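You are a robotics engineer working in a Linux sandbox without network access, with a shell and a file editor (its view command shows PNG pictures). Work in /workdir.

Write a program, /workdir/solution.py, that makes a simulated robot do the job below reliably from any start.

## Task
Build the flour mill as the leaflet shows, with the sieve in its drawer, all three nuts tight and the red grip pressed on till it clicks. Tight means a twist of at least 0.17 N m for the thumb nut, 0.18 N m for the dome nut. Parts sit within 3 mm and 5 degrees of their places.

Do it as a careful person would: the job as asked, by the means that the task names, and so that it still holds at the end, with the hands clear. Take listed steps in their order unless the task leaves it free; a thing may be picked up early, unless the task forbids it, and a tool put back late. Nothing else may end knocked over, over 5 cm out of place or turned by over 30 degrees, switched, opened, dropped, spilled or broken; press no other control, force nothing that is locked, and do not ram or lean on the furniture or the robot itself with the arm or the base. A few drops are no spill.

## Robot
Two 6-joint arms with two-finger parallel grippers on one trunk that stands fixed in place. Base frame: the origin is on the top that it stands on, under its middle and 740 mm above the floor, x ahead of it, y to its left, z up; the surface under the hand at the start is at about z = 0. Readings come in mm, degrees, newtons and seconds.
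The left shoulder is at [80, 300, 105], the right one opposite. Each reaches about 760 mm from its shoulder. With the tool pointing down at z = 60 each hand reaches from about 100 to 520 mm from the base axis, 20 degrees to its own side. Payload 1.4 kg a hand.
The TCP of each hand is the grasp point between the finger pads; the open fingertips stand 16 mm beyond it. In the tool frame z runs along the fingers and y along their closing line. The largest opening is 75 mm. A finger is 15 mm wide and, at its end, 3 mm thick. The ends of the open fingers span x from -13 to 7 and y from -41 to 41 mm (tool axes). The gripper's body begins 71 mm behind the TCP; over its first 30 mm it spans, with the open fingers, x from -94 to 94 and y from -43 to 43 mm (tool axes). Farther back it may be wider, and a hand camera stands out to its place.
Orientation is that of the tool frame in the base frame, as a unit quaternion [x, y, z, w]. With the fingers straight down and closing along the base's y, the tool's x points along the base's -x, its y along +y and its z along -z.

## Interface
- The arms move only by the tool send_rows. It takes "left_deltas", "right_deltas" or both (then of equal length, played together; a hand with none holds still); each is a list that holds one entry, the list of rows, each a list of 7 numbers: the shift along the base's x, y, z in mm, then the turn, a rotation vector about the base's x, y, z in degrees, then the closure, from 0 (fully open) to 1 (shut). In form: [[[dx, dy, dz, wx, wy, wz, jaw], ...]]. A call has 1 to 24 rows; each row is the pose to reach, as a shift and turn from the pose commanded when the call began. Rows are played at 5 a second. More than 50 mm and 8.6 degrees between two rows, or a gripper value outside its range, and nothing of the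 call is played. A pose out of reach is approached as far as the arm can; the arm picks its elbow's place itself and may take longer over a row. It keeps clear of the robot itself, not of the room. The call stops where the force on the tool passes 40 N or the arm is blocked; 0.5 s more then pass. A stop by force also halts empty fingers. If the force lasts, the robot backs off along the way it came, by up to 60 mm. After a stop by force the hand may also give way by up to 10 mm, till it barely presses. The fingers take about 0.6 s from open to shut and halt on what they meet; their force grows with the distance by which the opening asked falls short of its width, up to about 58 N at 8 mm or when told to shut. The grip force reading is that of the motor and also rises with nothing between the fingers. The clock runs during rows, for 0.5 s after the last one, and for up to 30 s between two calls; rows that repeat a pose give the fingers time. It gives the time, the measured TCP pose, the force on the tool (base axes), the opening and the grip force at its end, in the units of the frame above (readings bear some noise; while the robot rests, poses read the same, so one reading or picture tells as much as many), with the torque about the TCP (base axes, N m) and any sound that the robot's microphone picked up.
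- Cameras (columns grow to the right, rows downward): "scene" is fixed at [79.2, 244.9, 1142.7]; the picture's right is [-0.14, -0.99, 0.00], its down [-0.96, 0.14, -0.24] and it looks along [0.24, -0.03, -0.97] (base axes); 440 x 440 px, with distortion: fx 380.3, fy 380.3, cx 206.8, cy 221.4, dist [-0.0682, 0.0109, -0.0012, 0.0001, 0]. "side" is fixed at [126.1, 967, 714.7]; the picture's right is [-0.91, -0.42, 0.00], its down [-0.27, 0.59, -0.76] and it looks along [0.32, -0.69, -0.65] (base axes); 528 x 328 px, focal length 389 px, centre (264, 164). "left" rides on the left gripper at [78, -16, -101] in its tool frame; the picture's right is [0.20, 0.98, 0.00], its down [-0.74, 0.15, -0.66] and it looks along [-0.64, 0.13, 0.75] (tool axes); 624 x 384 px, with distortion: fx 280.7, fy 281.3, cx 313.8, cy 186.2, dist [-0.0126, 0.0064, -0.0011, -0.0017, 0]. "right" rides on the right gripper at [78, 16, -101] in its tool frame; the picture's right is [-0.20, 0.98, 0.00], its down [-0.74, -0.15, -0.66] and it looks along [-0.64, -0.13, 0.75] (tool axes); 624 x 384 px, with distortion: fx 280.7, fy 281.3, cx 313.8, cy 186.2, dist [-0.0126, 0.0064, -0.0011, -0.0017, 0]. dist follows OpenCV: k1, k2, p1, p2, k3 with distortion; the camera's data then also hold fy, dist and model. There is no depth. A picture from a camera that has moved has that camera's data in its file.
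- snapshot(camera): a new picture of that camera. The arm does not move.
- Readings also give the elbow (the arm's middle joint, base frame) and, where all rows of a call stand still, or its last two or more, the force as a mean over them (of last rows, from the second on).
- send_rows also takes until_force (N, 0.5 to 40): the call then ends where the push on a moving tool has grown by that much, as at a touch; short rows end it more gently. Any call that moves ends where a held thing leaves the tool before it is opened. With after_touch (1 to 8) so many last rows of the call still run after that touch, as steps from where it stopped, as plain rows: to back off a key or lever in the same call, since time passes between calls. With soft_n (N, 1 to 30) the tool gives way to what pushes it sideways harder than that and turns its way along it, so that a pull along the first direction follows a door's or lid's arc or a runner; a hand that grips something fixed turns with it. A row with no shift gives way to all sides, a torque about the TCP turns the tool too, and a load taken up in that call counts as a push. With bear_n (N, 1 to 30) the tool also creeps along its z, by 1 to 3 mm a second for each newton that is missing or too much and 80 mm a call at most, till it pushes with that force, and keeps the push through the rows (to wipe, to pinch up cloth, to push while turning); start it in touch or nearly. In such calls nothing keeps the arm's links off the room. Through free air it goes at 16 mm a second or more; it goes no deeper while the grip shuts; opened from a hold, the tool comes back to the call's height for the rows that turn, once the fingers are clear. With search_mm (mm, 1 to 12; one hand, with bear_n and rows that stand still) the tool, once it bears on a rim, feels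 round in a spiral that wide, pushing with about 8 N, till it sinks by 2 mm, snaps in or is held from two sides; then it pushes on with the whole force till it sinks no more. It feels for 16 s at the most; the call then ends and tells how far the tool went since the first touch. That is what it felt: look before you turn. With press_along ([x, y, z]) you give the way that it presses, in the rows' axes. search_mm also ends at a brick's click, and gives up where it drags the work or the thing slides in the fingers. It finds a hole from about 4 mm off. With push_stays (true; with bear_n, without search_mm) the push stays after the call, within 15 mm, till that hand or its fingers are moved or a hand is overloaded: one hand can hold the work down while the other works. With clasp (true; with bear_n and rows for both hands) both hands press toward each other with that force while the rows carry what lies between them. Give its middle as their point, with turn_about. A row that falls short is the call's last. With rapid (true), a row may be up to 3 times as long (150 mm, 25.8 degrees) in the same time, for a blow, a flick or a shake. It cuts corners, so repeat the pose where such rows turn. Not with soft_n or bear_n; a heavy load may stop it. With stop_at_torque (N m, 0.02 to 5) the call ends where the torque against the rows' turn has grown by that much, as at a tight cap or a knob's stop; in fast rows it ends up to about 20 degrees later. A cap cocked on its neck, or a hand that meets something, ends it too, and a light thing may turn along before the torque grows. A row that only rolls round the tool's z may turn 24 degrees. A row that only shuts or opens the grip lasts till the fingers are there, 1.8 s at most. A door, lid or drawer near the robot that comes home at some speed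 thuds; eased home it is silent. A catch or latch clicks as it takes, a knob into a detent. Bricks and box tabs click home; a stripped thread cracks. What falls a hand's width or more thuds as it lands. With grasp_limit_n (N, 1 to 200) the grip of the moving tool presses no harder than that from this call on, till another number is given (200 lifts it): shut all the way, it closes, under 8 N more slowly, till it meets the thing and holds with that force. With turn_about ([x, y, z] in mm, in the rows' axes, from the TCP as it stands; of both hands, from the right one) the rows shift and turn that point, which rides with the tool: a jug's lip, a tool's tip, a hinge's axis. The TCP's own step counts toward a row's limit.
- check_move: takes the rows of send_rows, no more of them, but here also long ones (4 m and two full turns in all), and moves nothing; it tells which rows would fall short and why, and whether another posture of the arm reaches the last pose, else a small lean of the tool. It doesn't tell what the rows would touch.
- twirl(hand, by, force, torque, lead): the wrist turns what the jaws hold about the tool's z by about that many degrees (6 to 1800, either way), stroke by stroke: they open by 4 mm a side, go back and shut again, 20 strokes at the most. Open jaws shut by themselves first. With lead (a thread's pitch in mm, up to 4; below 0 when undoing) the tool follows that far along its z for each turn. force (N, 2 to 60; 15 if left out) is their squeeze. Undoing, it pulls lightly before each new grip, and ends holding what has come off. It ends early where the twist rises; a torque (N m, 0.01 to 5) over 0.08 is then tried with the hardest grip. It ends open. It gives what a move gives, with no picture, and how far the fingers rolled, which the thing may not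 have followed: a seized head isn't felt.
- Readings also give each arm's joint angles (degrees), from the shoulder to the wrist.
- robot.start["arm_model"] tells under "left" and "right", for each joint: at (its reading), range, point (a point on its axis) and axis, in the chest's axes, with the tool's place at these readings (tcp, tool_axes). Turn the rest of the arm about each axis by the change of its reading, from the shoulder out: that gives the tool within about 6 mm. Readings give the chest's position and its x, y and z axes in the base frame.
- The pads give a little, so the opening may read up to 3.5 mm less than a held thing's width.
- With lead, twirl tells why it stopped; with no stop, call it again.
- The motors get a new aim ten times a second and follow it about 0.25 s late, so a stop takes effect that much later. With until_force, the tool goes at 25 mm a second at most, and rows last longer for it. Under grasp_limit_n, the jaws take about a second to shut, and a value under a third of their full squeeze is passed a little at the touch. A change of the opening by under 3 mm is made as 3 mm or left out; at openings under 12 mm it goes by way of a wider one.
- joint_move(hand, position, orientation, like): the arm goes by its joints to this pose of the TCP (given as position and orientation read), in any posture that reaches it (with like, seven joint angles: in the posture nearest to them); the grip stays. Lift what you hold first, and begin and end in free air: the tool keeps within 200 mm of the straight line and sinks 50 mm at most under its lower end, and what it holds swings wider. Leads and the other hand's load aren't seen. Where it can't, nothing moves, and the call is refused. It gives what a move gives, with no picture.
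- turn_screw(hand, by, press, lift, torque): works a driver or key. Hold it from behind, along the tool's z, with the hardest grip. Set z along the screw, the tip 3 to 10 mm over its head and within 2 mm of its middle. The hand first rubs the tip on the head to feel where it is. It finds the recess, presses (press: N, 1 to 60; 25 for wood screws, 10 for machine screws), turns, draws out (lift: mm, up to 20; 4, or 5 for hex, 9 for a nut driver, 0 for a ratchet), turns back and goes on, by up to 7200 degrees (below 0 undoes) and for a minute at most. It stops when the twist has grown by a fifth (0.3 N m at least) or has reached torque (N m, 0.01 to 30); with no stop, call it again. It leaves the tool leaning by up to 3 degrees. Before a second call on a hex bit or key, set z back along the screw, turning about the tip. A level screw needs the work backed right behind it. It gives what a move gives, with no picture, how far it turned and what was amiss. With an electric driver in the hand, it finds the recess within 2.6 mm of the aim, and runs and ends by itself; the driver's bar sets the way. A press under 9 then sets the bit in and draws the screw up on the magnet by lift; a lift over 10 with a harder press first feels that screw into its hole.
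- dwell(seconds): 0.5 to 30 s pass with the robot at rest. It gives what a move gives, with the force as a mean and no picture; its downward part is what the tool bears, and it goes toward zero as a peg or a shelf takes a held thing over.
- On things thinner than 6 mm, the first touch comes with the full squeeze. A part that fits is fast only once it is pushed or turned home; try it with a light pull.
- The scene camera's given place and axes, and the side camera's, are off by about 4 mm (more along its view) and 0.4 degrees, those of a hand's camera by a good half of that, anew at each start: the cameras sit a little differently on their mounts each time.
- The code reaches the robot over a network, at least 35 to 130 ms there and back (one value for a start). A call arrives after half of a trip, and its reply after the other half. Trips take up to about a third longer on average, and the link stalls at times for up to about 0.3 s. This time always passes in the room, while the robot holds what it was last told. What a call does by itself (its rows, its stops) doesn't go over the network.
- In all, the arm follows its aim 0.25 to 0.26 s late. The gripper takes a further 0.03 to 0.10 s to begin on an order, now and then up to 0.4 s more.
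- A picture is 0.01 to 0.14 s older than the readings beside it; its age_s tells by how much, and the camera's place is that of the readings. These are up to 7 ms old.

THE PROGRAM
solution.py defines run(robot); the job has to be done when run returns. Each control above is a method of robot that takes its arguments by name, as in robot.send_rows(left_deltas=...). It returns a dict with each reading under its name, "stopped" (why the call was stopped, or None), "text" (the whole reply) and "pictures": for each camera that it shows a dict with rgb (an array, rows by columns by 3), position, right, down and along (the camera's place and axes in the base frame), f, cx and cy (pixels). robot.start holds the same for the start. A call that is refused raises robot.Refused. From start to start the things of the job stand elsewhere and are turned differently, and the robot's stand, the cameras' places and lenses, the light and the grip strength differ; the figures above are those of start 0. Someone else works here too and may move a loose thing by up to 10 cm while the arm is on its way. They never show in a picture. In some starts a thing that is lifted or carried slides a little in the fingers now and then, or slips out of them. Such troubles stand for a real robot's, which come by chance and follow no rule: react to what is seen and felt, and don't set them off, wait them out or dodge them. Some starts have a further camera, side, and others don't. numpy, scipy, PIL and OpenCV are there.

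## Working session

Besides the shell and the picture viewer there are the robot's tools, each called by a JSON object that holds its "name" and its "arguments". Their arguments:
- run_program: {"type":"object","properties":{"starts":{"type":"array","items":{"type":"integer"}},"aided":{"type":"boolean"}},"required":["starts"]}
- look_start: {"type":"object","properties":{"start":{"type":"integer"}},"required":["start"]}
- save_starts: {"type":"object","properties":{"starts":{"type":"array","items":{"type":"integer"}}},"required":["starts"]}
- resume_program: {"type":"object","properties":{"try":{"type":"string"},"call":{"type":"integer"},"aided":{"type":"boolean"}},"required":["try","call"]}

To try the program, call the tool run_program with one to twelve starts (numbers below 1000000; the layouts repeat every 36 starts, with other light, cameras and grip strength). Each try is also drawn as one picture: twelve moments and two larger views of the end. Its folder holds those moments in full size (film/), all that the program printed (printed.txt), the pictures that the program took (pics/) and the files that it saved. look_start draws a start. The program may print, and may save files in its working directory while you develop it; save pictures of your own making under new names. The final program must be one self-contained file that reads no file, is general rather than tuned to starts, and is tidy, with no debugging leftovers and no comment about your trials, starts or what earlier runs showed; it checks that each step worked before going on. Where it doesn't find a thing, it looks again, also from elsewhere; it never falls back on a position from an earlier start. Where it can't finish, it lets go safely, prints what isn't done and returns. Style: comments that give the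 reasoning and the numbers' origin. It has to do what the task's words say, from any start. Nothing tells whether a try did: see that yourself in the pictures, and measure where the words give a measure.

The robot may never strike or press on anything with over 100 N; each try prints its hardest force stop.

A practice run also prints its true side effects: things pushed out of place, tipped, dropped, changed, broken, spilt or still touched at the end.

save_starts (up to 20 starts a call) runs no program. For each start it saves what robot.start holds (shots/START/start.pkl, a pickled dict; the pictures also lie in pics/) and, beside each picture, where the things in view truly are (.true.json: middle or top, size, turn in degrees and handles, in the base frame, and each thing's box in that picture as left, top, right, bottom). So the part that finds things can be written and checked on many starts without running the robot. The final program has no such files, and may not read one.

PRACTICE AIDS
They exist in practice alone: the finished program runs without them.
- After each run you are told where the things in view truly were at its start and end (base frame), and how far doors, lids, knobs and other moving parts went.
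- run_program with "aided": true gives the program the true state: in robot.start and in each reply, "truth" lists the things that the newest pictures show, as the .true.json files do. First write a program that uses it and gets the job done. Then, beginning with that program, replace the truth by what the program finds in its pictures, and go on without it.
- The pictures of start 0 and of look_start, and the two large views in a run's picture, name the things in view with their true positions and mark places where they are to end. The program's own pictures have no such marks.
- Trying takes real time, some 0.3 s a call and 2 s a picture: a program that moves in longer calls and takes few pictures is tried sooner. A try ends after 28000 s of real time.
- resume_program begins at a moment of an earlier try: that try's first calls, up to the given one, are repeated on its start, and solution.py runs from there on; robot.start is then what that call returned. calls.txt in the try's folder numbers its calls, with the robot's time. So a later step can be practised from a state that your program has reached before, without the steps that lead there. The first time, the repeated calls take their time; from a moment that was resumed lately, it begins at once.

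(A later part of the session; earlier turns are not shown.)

```bash
cd /workdir; ls dev src; wc -l src/*.py; cat dev/fake.py
```

```text
dev:
__pycache__
all36.sh
ba0.py
ba1.py
brief.sh
build.py
cal.py
ck.py
col0.py
dbg.py
det.py
draw.py
drop.py
ed.py
err.py
err2.py
err3.py
fake.py
fing.py
fv.py
gather.py
go.py
h.py
hard.py
k.py
kin0.py
last.sh
lg.sh
mill.py
mo.py
null.py
p10_old.py
picks.py
prop.py
shape.py
short.py
sum.sh
t1.py
t2.py
upto.py
wv.py
x1.py
x_self.py

src:
p00_head.py
p10_geom.py
p20_models.py
p30_frames.py
p40_vision.py
p50_arm.py
p55_clear.py
p60_world.py
p62_find.py
p64_survey.py
p70_handle.py
p75_fetch.py
p80_fit.py
p82_drawer.py
p85_screw.py
p87_crank.py
p90_site.py
p95_run.py
    15 src/p00_head.py
   256 src/p10_geom.py
   127 src/p20_models.py
   179 src/p30_frames.py
   258 src/p40_vision.py
   217 src/p50_arm.py
   153 src/p55_clear.py
   212 src/p60_world.py
   287 src/p62_find.py
   119 src/p64_survey.py
   237 src/p70_handle.py
   186 src/p75_fetch.py
   227 src/p80_fit.py
   111 src/p82_drawer.py
   133 src/p85_screw.py
   128 src/p87_crank.py
   178 src/p90_site.py
    75 src/p95_run.py
  3098 total
"""offline kinematic dry run: a perfect robot, nothing is seen"""
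import sys,pickle,time,traceback,glob
sys.path.insert(0,'/workdir/dev')
import mill; from mill import *
np.set_printoptions(precision=1,suppress=True,linewidth=170)
START=pickle.load(open(sorted(glob.glob('/workdir/runs/041_start0/survey.pkl'))[0],'rb'))['start']
def frames():
    f=sys._getframe(); out={}
    while f: out.setdefault(f.f_code.co_name,f.f_locals); f=f.f_back
    return out
class Fake:
    class Refused(Exception): pass
    def __init__(s):
        s.start=START; s.T={h:read_pose(START,h) for h in('left','right')}; s.wd={'left':75.,'right':75.}; s.jaw={'left':0,'right':0}; s.t=0; s.n=0; s.hits={}; s.pics=0
    def send_rows(s,**k):
        h=[x for x in k if x.endswith('_deltas')][0]; rows=np.array(k[h][0]); h=h[:-7]; T0=s.w.arms[h].aim; F=frames(); stopped=None; heard=None; s.n+=1
        assert 1<=len(rows)<=24
        prev=np.zeros(7); m=3 if k.get('rapid') else 1
        for r in rows:
            a=norm(turn_vector(turn_matrix(r[3:6])@turn_matrix(prev[3:6]).T))
            if norm(r[:3]-prev[:3])>50*m or a>8.6*m: raise s.Refused(f'row too long {norm(r[:3]-prev[:3]):.0f} {a:.1f} in '+' '.join(list(F)[2:7]))
            prev=r
        if 'stop_at_torque' in k and 'screw_down' in F and F['screw_down']['nut'].local[2,3]-F['screw_down']['seat'].z<0.1: stopped='torque'; rows=rows[:1]*[0,0,0,0,0,0,1]
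        arm=s.w.arms[h]
        sp=Space(arm) if CHECK else None
        for r in rows:
            s.T[h]=pose(T0[:3,3]+r[:3],turn_matrix(r[3:6])@T0[:3,:3]); q=solve_joints(inverse(arm.origin)@s.T[h])
            if joint_room(q)<0: print('   OUT OF REACH',list(F)[2:7],q)
            if arm.held and q is not None: s.T[h]=arm.command(2*q-arm.laden(q))
            if CHECK and 'go' in F:
                g=sp.gap(q,arm.width,arm.load(),5)
                if g<1: s.hits[' '.join(list(F)[4:8])]=round(g,1)
        j=rows[-1,6]
        if j<1: s.wd[h]=75*(1-j)
        elif s.jaw[h]<1:
            s.wd[h]=F['shut_on']['grasp'].width-1 if 'shut_on' in F else 23.5 if 'twist' in F else 7.2 if 'tighten_dome_nut' in F else 0
        s.jaw[h]=j
        if 'fit_grip' in F and 'force' in F['fit_grip']: heard='snap'
        s.t+=0.2*len(rows)+0.6
        r=dict(stopped=stopped,heard=heard)
        for h in s.T: r.update({h+'_position':s.T[h][:3,3],h+'_orientation':Rotation.from_matrix(s.T[h][:3,:3]).as_quat(),h+'_gripper_width':s.wd[h],h+'_wrist_force':[0,0,0],h+'_ft_torque':[0,0,0]})
        return r
def look(w,arm,*wanted,extra=2):
    w.robot.pics+=1; w.seen={}
    for t in wanted:   # is it in view at all?
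        s=Sight(w.cam[arm.side],arm.eye.pose,t.solids,t.pose,w.hiders(t)) if CHECK else None
        w.seen[t]=True
        if s and len(s.points)<20:
            w.robot.hits['unseen %s in %s'%(t.kind,[n for n in list(frames())[2:] if n not in('look',)][0])]=len(s.points)
    F=frames()
    if 'let_go' in F and F['let_go']['seat'].kind=='crank': pass
    if 'tighten_dome_nut' in F: pass
    return True
World.look=look
def world_for(n):
    R=Fake(); w=World(R); R.w=w; w.cam={h:Picture(START['pictures'][h]) for h in('left','right')}
    for a in w.arms.values():
        R.T[a.side]=a.command(PARKED[a.side]); a.note(R.T[a.side]); a.aim=a.read
    try: d=pickle.load(open(f'/workdir/tmp/cal/found_{n}.pkl','rb')); things,clutter=d['things'],d['clutter']
    except FileNotFoundError:
        things,clutter=pickle.load(open('/workdir/tmp/lay36.pkl','rb'))[n]
        things=list(things)+[('leaflet',upright(528,y)) for y in(-210,215)]
    seen={}
    for k,T in things:
        if k in TALL or k not in SHAPES: continue
        th=w.all(k)[seen.get(k,0)]; seen[k]=seen.get(k,0)+1; th.put(None,T,lying(k,1,1)); show(w,th,True)
    if not w.the('rack').known:
        s=[T[:3,3] for k,T in things if k=='shaft'][0]; ps=sorted((T[:3,3] for k,T in things if k=='pillar'),key=lambda p:norm(p-s))
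        r=w.the('rack'); r.put(None,upright(ps[0][0],ps[0][1],0,bearing(s-ps[1])-90),lying('rack',1,1)); show(w,r,True)
    w.clutter=[(Body([tube(r,0,0,46,'clutter')],10.0),T) for r,T in clutter]
    kit=[carry(t.pose,body_of(t.kind).points)[:,:2] for t in w.things if t.kind!='leaflet' and t.known]; w.field=ConvexHull(np.vstack(kit)).equations
    for t in w.things:
        if not t.known and t.kind!='leaflet':
            sp=free_spots(w,t,(),0); t.put(None,sp[len(sp)//2][1],lying(t.kind,1,1)); t.known=True
    return w
CHECK='-c' in sys.argv
if __name__=='__main__':
    V='-v' in sys.argv
    for n in [int(a) for a in sys.argv[1:] if a[0]!='-']:
        notes=[]
        World.note=(lambda s,*a:print('   ',*a)) if V else (lambda s,*a:notes.append(a))
        w=world_for(n); t0=time.process_time(); slow=[]; res='OK'
        for name,step in list(steps(w))[1:]:
            t1=time.process_time()
            if V: print(name)
            th=getattr(step,'keywords',{}).get('thing') or (w.the('grip') if name=='the grip' else None)
            if '-f' in sys.argv and th and rests(th.kind)!=[0]:
                rg=np.random.default_rng(n*100+len(notes)); ls=[l for l in rests(th.kind) if l]; l=ls[rg.integers(len(ls))]
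                sp=Space(w.builder,[th],alone=True)
                for _ in range(500):
                    T=upright(rg.uniform(150,480),rg.uniform(-200,450),0,rg.uniform(0,360))@resting(th.kind,l)
                    if sp.gap_of(body_of(th.kind),T,20)>3: break
                lay(th,T,1,1); k0=len(notes)
                try: insist(w,step); r='ok'
                except Trouble as e: r='FAIL '+str(e)
                print('  ',name,l,T[:2,3],round(bearing(T[:3,1])-90),r,f'cpu {time.process_time()-t1:.0f}',[f'{a[2][0]}{a[-1]}' if a[0]=='spot' else str(a[1]) for a in notes[k0:] if a[0] in('spot','TROUBLE')],[a[3:5] for a in notes[k0:] if a[0]=='way'][-1:],flush=True)
                if r!='ok':
                    for a in w.arms.values(): a.held=None
                    seat=getattr(step,'keywords',{}).get('seat')
                    if seat: th.put(w.the(seat.on),seated(seat,0,seat.thread),np.ones(6))
                continue
            try: insist(w,step)
            except Trouble as e:
                res=f'FAIL {name}: {e} in '+' '.join(f.name for f in traceback.extract_tb(e.__traceback__)[1:]); break
            if time.process_time()-t1>8: slow.append(f'{name} {time.process_time()-t1:.0f}')
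        print(n,res,f'cpu {time.process_time()-t0:.0f} sim {w.robot.t:.0f} calls {w.robot.n} pics {w.robot.pics}','relays',[a[1]+'/'+a[2][0] for a in notes if a[0]=='spot'],'sites',[f'{a[1]}:{a[2]}{a[3]}>{a[5]}{a[6]}' for a in notes if a[0]=='site'][:1],sum(a[0]=='site' for a in notes),'hard',[(a[1],float(a[2]),a[3][0]) for a in notes if a[0]=='way' and (a[2]>9 or a[3]=='right')],slow,w.robot.hits or '',flush=True)
```

```bash
cd /workdir; cat dev/dbg.py dev/hard.py dev/all36.sh dev/go.py; cat src/p55_clear.py
```

```text
"""dbg.py layout : fake run till it fails, pickles the world to tmp/dbg.pkl"""
from fake import *
n=int(sys.argv[1]); World.note=lambda s,*a:print('   ',*a) if a[0] in('spot','way','site') else None
w=world_for(n)
for name,step in list(steps(w))[1:]:
    try: step(w)
    except Trouble as e: print('FAIL',name,e); break
w.robot=None; w.cam=None; pickle.dump(w,open('/workdir/tmp/dbg.pkl','wb'))
"""hard.py kind : why can't it be picked in tmp/dbg.pkl"""
from ck import *
w=pickle.load(open('/workdir/tmp/dbg.pkl','rb')); kind=sys.argv[1]
print([(t.kind,t.place[:2].round().tolist()) for t in w.things if t.known and not t.parent])
for th in [t for t in w.loose() if t.kind==kind]:
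  for arm in w.arms.values():
    sp=Space(arm,[th],alone=True); R=[]
    for g in grasps(kind,True):
        for spin in spins(kind) if kind in ROUND else (0,):
            c,qs=joint_cost(arm,[lifted(th.pose@spun(spin)@g.pose,h) for h in PICK_HEIGHTS])
            if c<math.inf:
                gs=[sp.gap(q,opened(g.width,8),tips=False) for q in qs]; k=int(np.argmin(gs)); R.append((round(gs[k],1),g,spin,qs[k],k))
    R.sort(key=lambda r:-r[0]); print(th.place,arm.side,len(R))
    for gap,g,spin,q,k in R[:4]: print('  ',gap,'lean',round(180-lean_of(g.pose)),'h',k,q.round(),why(sp,q,opened(g.width,8)))
#!/bin/bash
# all layouts offline, in the background -> tmp/all_*.txt
cd /workdir; export PYTHONPATH=$PYTHONPATH:/workdir/tmp:/workdir/dev:/workdir/src OMP_NUM_THREADS=1
mkdir -p tmp/snap; cp dev/mill.py dev/fake.py tmp/snap/; sed -i "s#sys.path.insert(0,'/workdir/dev')#sys.path.insert(0,'/workdir/tmp/snap')#" tmp/snap/fake.py
timeout 3000 python tmp/snap/fake.py ${1:-32 8 28 1 0 2 4 5 6 7 9 10 11 12 13 14} > tmp/all_a.txt 2>&1 &
timeout 3000 python tmp/snap/fake.py ${2:-16 17 18 19 21 22 23 24 25 26 27 29 30 31 33 35} > tmp/all_b.txt 2>&1 &
wait
"""dev runner: the real steps, with logs and checkpoints"""
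from h import *
import h
def truths(w,kinds=None):
    L=[(tpose(t),t) for t in getattr(w.robot,'truth',[]) or []]
    case=[T for (k,T),t in L if k=='case']
    if case: w.true_case=case[0]
    C=getattr(w,'true_case',None); out=[]
    for (k,T),t in L:
        if k in SHAPES and (kinds is None or k in kinds):
            if C is not None and k!='case' and norm((T-C)[:2,3])<100: D=inverse(C)@T; out.append(f"{k} rel({D[0,3]:.0f},{D[1,3]:.0f},{t['foot_top_z'][0]:.0f}) y{yaw_of(D):.0f} t{t.get('tilt')}")
            elif kinds: out.append(f"{k} at {t['centre']} y{t['yaw']} t{t.get('tilt')}")
    return '; '.join(out)
_insist=insist
def run(robot,ck=None,stop=None):
    watchdog(3000)
    if ck:
        N[0],(w,i)=pickle.load(open(ck,'rb')); w.robot=Tap(robot)
        for t in w.things: t.solids=SHAPES[t.kind]
        for s,a in w.arms.items(): a.note(read_pose(robot.start,s))
    else: w=World(Tap(robot)); i=0
    todo=list(steps(w))
    def note(self,*a):
        if a[0] in('offer','\nview'): return
        log('  *',*a)
        if a[0]=='TROUBLE': log('    in',' '.join(f'{f.name}' for f in traceback.extract_tb(a[1].__traceback__)[1:]),'| truth:',truths(w,[getattr(a[1],'thing',w.things[0]).kind]))
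    World.note=note
    try:
        for i in range(i,len(todo)):
            name,step=todo[i]; log(f'=== {i} {name}'); c0=time.process_time()
            insist(w,step)
            kind=[k for k in SHAPES if name.endswith(k)]
            log(f"--- done {name} t={w.robot.last['time']:.0f} cpu {time.process_time()-c0:.0f} | {truths(w,kind+['case'])}")
            checkpoint((w,i+1),w,f'{i+1:02d}')
            if stop is not None and i>=stop: break
        else: log('BUILT')
    except Trouble as e: log('GAVE UP',e,'in',' '.join(f.name for f in traceback.extract_tb(e.__traceback__)[1:]))
    except Exception: log('CRASH',traceback.format_exc())
    else:
        for a in w.arms.values():
            with contextlib.suppress(Trouble): a.park()
    w.robot.snapshot(camera='scene'); log('END',truths(w),f"t={w.robot.last['time']:.0f} cpu {time.process_time():.0f} real {time.time()-T0:.0f}")
# ----------------------------------------------------------------------------
# Keeping clear of things.
# ----------------------------------------------------------------------------


class Body:
    """Solids with points on their edges, for measuring the gap to another body."""

    def __init__(self, solids, gap=6.0):
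        self.solids = [s for s in solids if s.reach > 0 and s.colour]
        self.points = skin(self.solids, gap)
        self.middle = (self.points.min(0) + self.points.max(0)) / 2
        self.reach = norm(self.points - self.middle, axis=1).max()

    def distance(self, points, enough):
        """The least distance of the points from this body, or `enough` if it is more."""
        points = points[np.square(points - self.middle).sum(1) < (self.reach + enough) ** 2]
        for solid in self.solids if len(points) else ():
            near = points[np.square(points - solid.middle).sum(1) < (solid.reach + max(enough, 0)) ** 2]
            if len(near):
                enough = min(enough, solid.distance(near).min())
        return enough

    def gap(self, T, other, other_T, enough):
        D = inverse(T) @ other_T
        if norm(carry(D, other.middle) - self.middle) > self.reach + other.reach + enough:
            return enough
        enough = self.distance(carry(D, other.points), enough)
        return other.distance(carry(inverse(D), self.points), enough)


@functools.lru_cache(maxsize=None)
def body_of(kind):
    return Body(SHAPES[kind])


@functools.lru_cache(maxsize=None)
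def fingers_body(opening):
    return Body([Hull(c, "hand") for side in (-1, 1) for c in finger_corners(side, opening)], 8.0)


# The rails, the motor on the roll axis and the camera on its boom, as the other hand's camera shows them.
PALM = Body([box(-94, 10, -45, 45, -100, -62, "hand"), tube(32, 0, -170, -100, "hand", (-44, 0)),
             box(0, 75, -30, 30, -135, -108, "hand"), box(68, 100, -35, 35, -135, -95, "hand")], 12.0)
LINK_RADIUS = 42.0
# The robot refuses poses with its rails within 60 mm of its own upper arm's axis, or its camera within 36.
OWN_ROOM = np.where(PALM.points[::3, :1] > 12, 36.0, 60.0)


def link_points(base, q, first=1):
    """Points along the middles of an arm's links. The last link bends out round the wrist's yaw motor."""
    _, points, axes = linkage(q)
    points = carry(base, [*points[first:4], points[4] + 55 * axes[4], points[4]])
    return np.vstack([a + np.outer(np.linspace(0, 1, int(norm(b - a) / 25) + 2), b - a)
                      for a, b in zip(points, points[1:])])


class Space:
    """What one arm has to keep clear of, as things stand now. If `alone`, the other arm is taken to be
    parked, and if joint readings are given for it, to stand at those."""

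    def __init__(self, arm, without=(), more=(), alone=False, other_at=None):
        world = arm.world
        self.arm, self.base = arm, arm.base.pose
        self.bodies = [(body_of(t.kind), t.pose) for t in world.things
                       if t.known and t not in without and not any(map(t.rides_on, [arm.tool, *without]))]
        other = world.other(arm)
        q = other.joints.truly(PARKED[other.side] if alone else other.joints.read if other_at is None else other_at)
        T = other.base.pose @ linkage(q)[0]
        self.bodies += [*world.obstacles, *world.clutter, *more, (PALM, T), (fingers_body(round(other.width)), T)]
        self.links = link_points(other.base.pose, q, 0)
        self.middles = np.array([carry(T, body.middle) for body, T in self.bodies])
        self.reaches = np.array([body.reach for body, _ in self.bodies])

    def gap_of(self, body, T, enough):
        near = norm(self.middles - carry(T, body.middle), axis=1) < self.reaches + body.reach + enough
        for i in np.flatnonzero(near):
            enough = body.gap(T, *self.bodies[i], enough)
        return enough

    def gap(self, q, opening, load=(), enough=15.0, tips=True):
        """The least gap at these joint readings. `load` lists (body, pose in the tool's frame).
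        Without `tips` the fingers and the load may be at the table."""
        q = self.arm.joints.truly(q)
        T = self.base @ linkage(q)[0]
        links = link_points(self.base, q)
        for body, at in [(PALM, T), (fingers_body(round(opening)), T)] + [(b, T @ G) for b, G in load]:
            if tips or body is PALM:
                enough = min(enough, carry(at, body.points)[:, 2].min())
            # The palm is allowed 4 mm less, as the big joints' errors act on it by a long lever.
            enough = self.gap_of(body, at, enough + 4) - 4 if body is PALM else self.gap_of(body, at, enough)
        own = np.vstack([self.base[:3, 3] - np.outer((0, 35, 70), UP), links[:9]])
        hand = carry(T, PALM.points[::3])
        enough = min(enough, (cdist(hand, own) - OWN_ROOM).min(), cdist(hand, self.links).min() - LINK_RADIUS - 10,
                     cdist(links, self.links).min() - 2 * LINK_RADIUS - 10)
        near = cdist(self.middles, links).min(1) < self.reaches + LINK_RADIUS + enough
        for i in np.flatnonzero(near):
            body, at = self.bodies[i]
            enough = body.distance(carry(inverse(at), links), enough + LINK_RADIUS) - LINK_RADIUS
        return enough

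    def free_between(self, q0, q1, margin, opening, load):
        """Is the straight way in joint space clear? The wider a gap, the longer the next stride."""
        speed = np.abs(q1 - q0) @ np.radians([560, 560, 420, 260, 210, 150])  # bounds any point's way
        t = 0.0
        while t < 1:
            gap = self.gap(q0 + t * (q1 - q0), opening, load, 60.0)
            if gap < margin:
                return False
            t += max(10.0, 1.5 * (gap - margin)) / max(speed, 1.0)
        return True

    def route(self, goal, random):
        """Joint readings to go through to the goal: straight if it is near, else over the top."""
        arm = self.arm
        opening, load, start = arm.width, arm.load(), arm.joints.read
        gaps = [self.gap(q, opening, load, 16.0) for q in (start, goal)]
        if gaps[1] < 0:
            raise Trouble("no room for the hand")

        def raised(q, height, inward=0.0):
            T = self.base @ linkage(q)[0]
            out = heading(arm.radial(T[:3, 3]))
            T = shifted(T, UP * height - out * inward)
            for lean in (0, 8, 16, 24, 32, 44)[:3 if arm.keeps_level() else 6]:  # leaning out reaches higher
                high = arm.joints_for(turned(T, np.cross(out, UP) * lean, T[:3, 3]))
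                if joint_room(high) > 2:
                    return high
            return None

        @functools.lru_cache(maxsize=None)
        def free(a, b, margin):
            for end, gap in zip((start, goal), gaps):
                if tuple(end) in (a, b):  # a leg can't be any clearer than its ends
                    margin = min(margin, gap - 2)
            return self.free_between(np.array(a), np.array(b), margin, opening, load)

        ends = [(self.base @ linkage(q)[0])[:3, 3] for q in (start, goal)]
        ways = [[raised(q, max(0, level - end[2]), inward) for q, end in zip((start, goal), ends)]
                for inward in (0, 60) for level in (130, 170, 210, 250, 290, 320)]
        if norm(ends[1] - ends[0]) < 120 or min(end[2] for end in ends) > 100:
            ways.insert(0, [])
        for margin in (14.0, 8.0, 4.0, 1.5):
            for t in random.uniform(0.2, 0.8, 50):
                ways.append([raised(start, random.uniform(10, 200), random.uniform(-40, 100)),
                             raised(start + t * (goal - start), random.uniform(40, 260), random.uniform(-40, 160)),
                             raised(goal, random.uniform(10, 200), random.uniform(-40, 100))])
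            for way in ways:
                way = [start] + [q for q in way if q is not None] + [goal]
                legs = [(tuple(a), tuple(b)) for a, b in zip(way, way[1:])]
                if all(free(*leg, margin) for leg in legs[:1] + legs[:0:-1]):
                    return way[1:]
        raise Trouble("no clear way")
```

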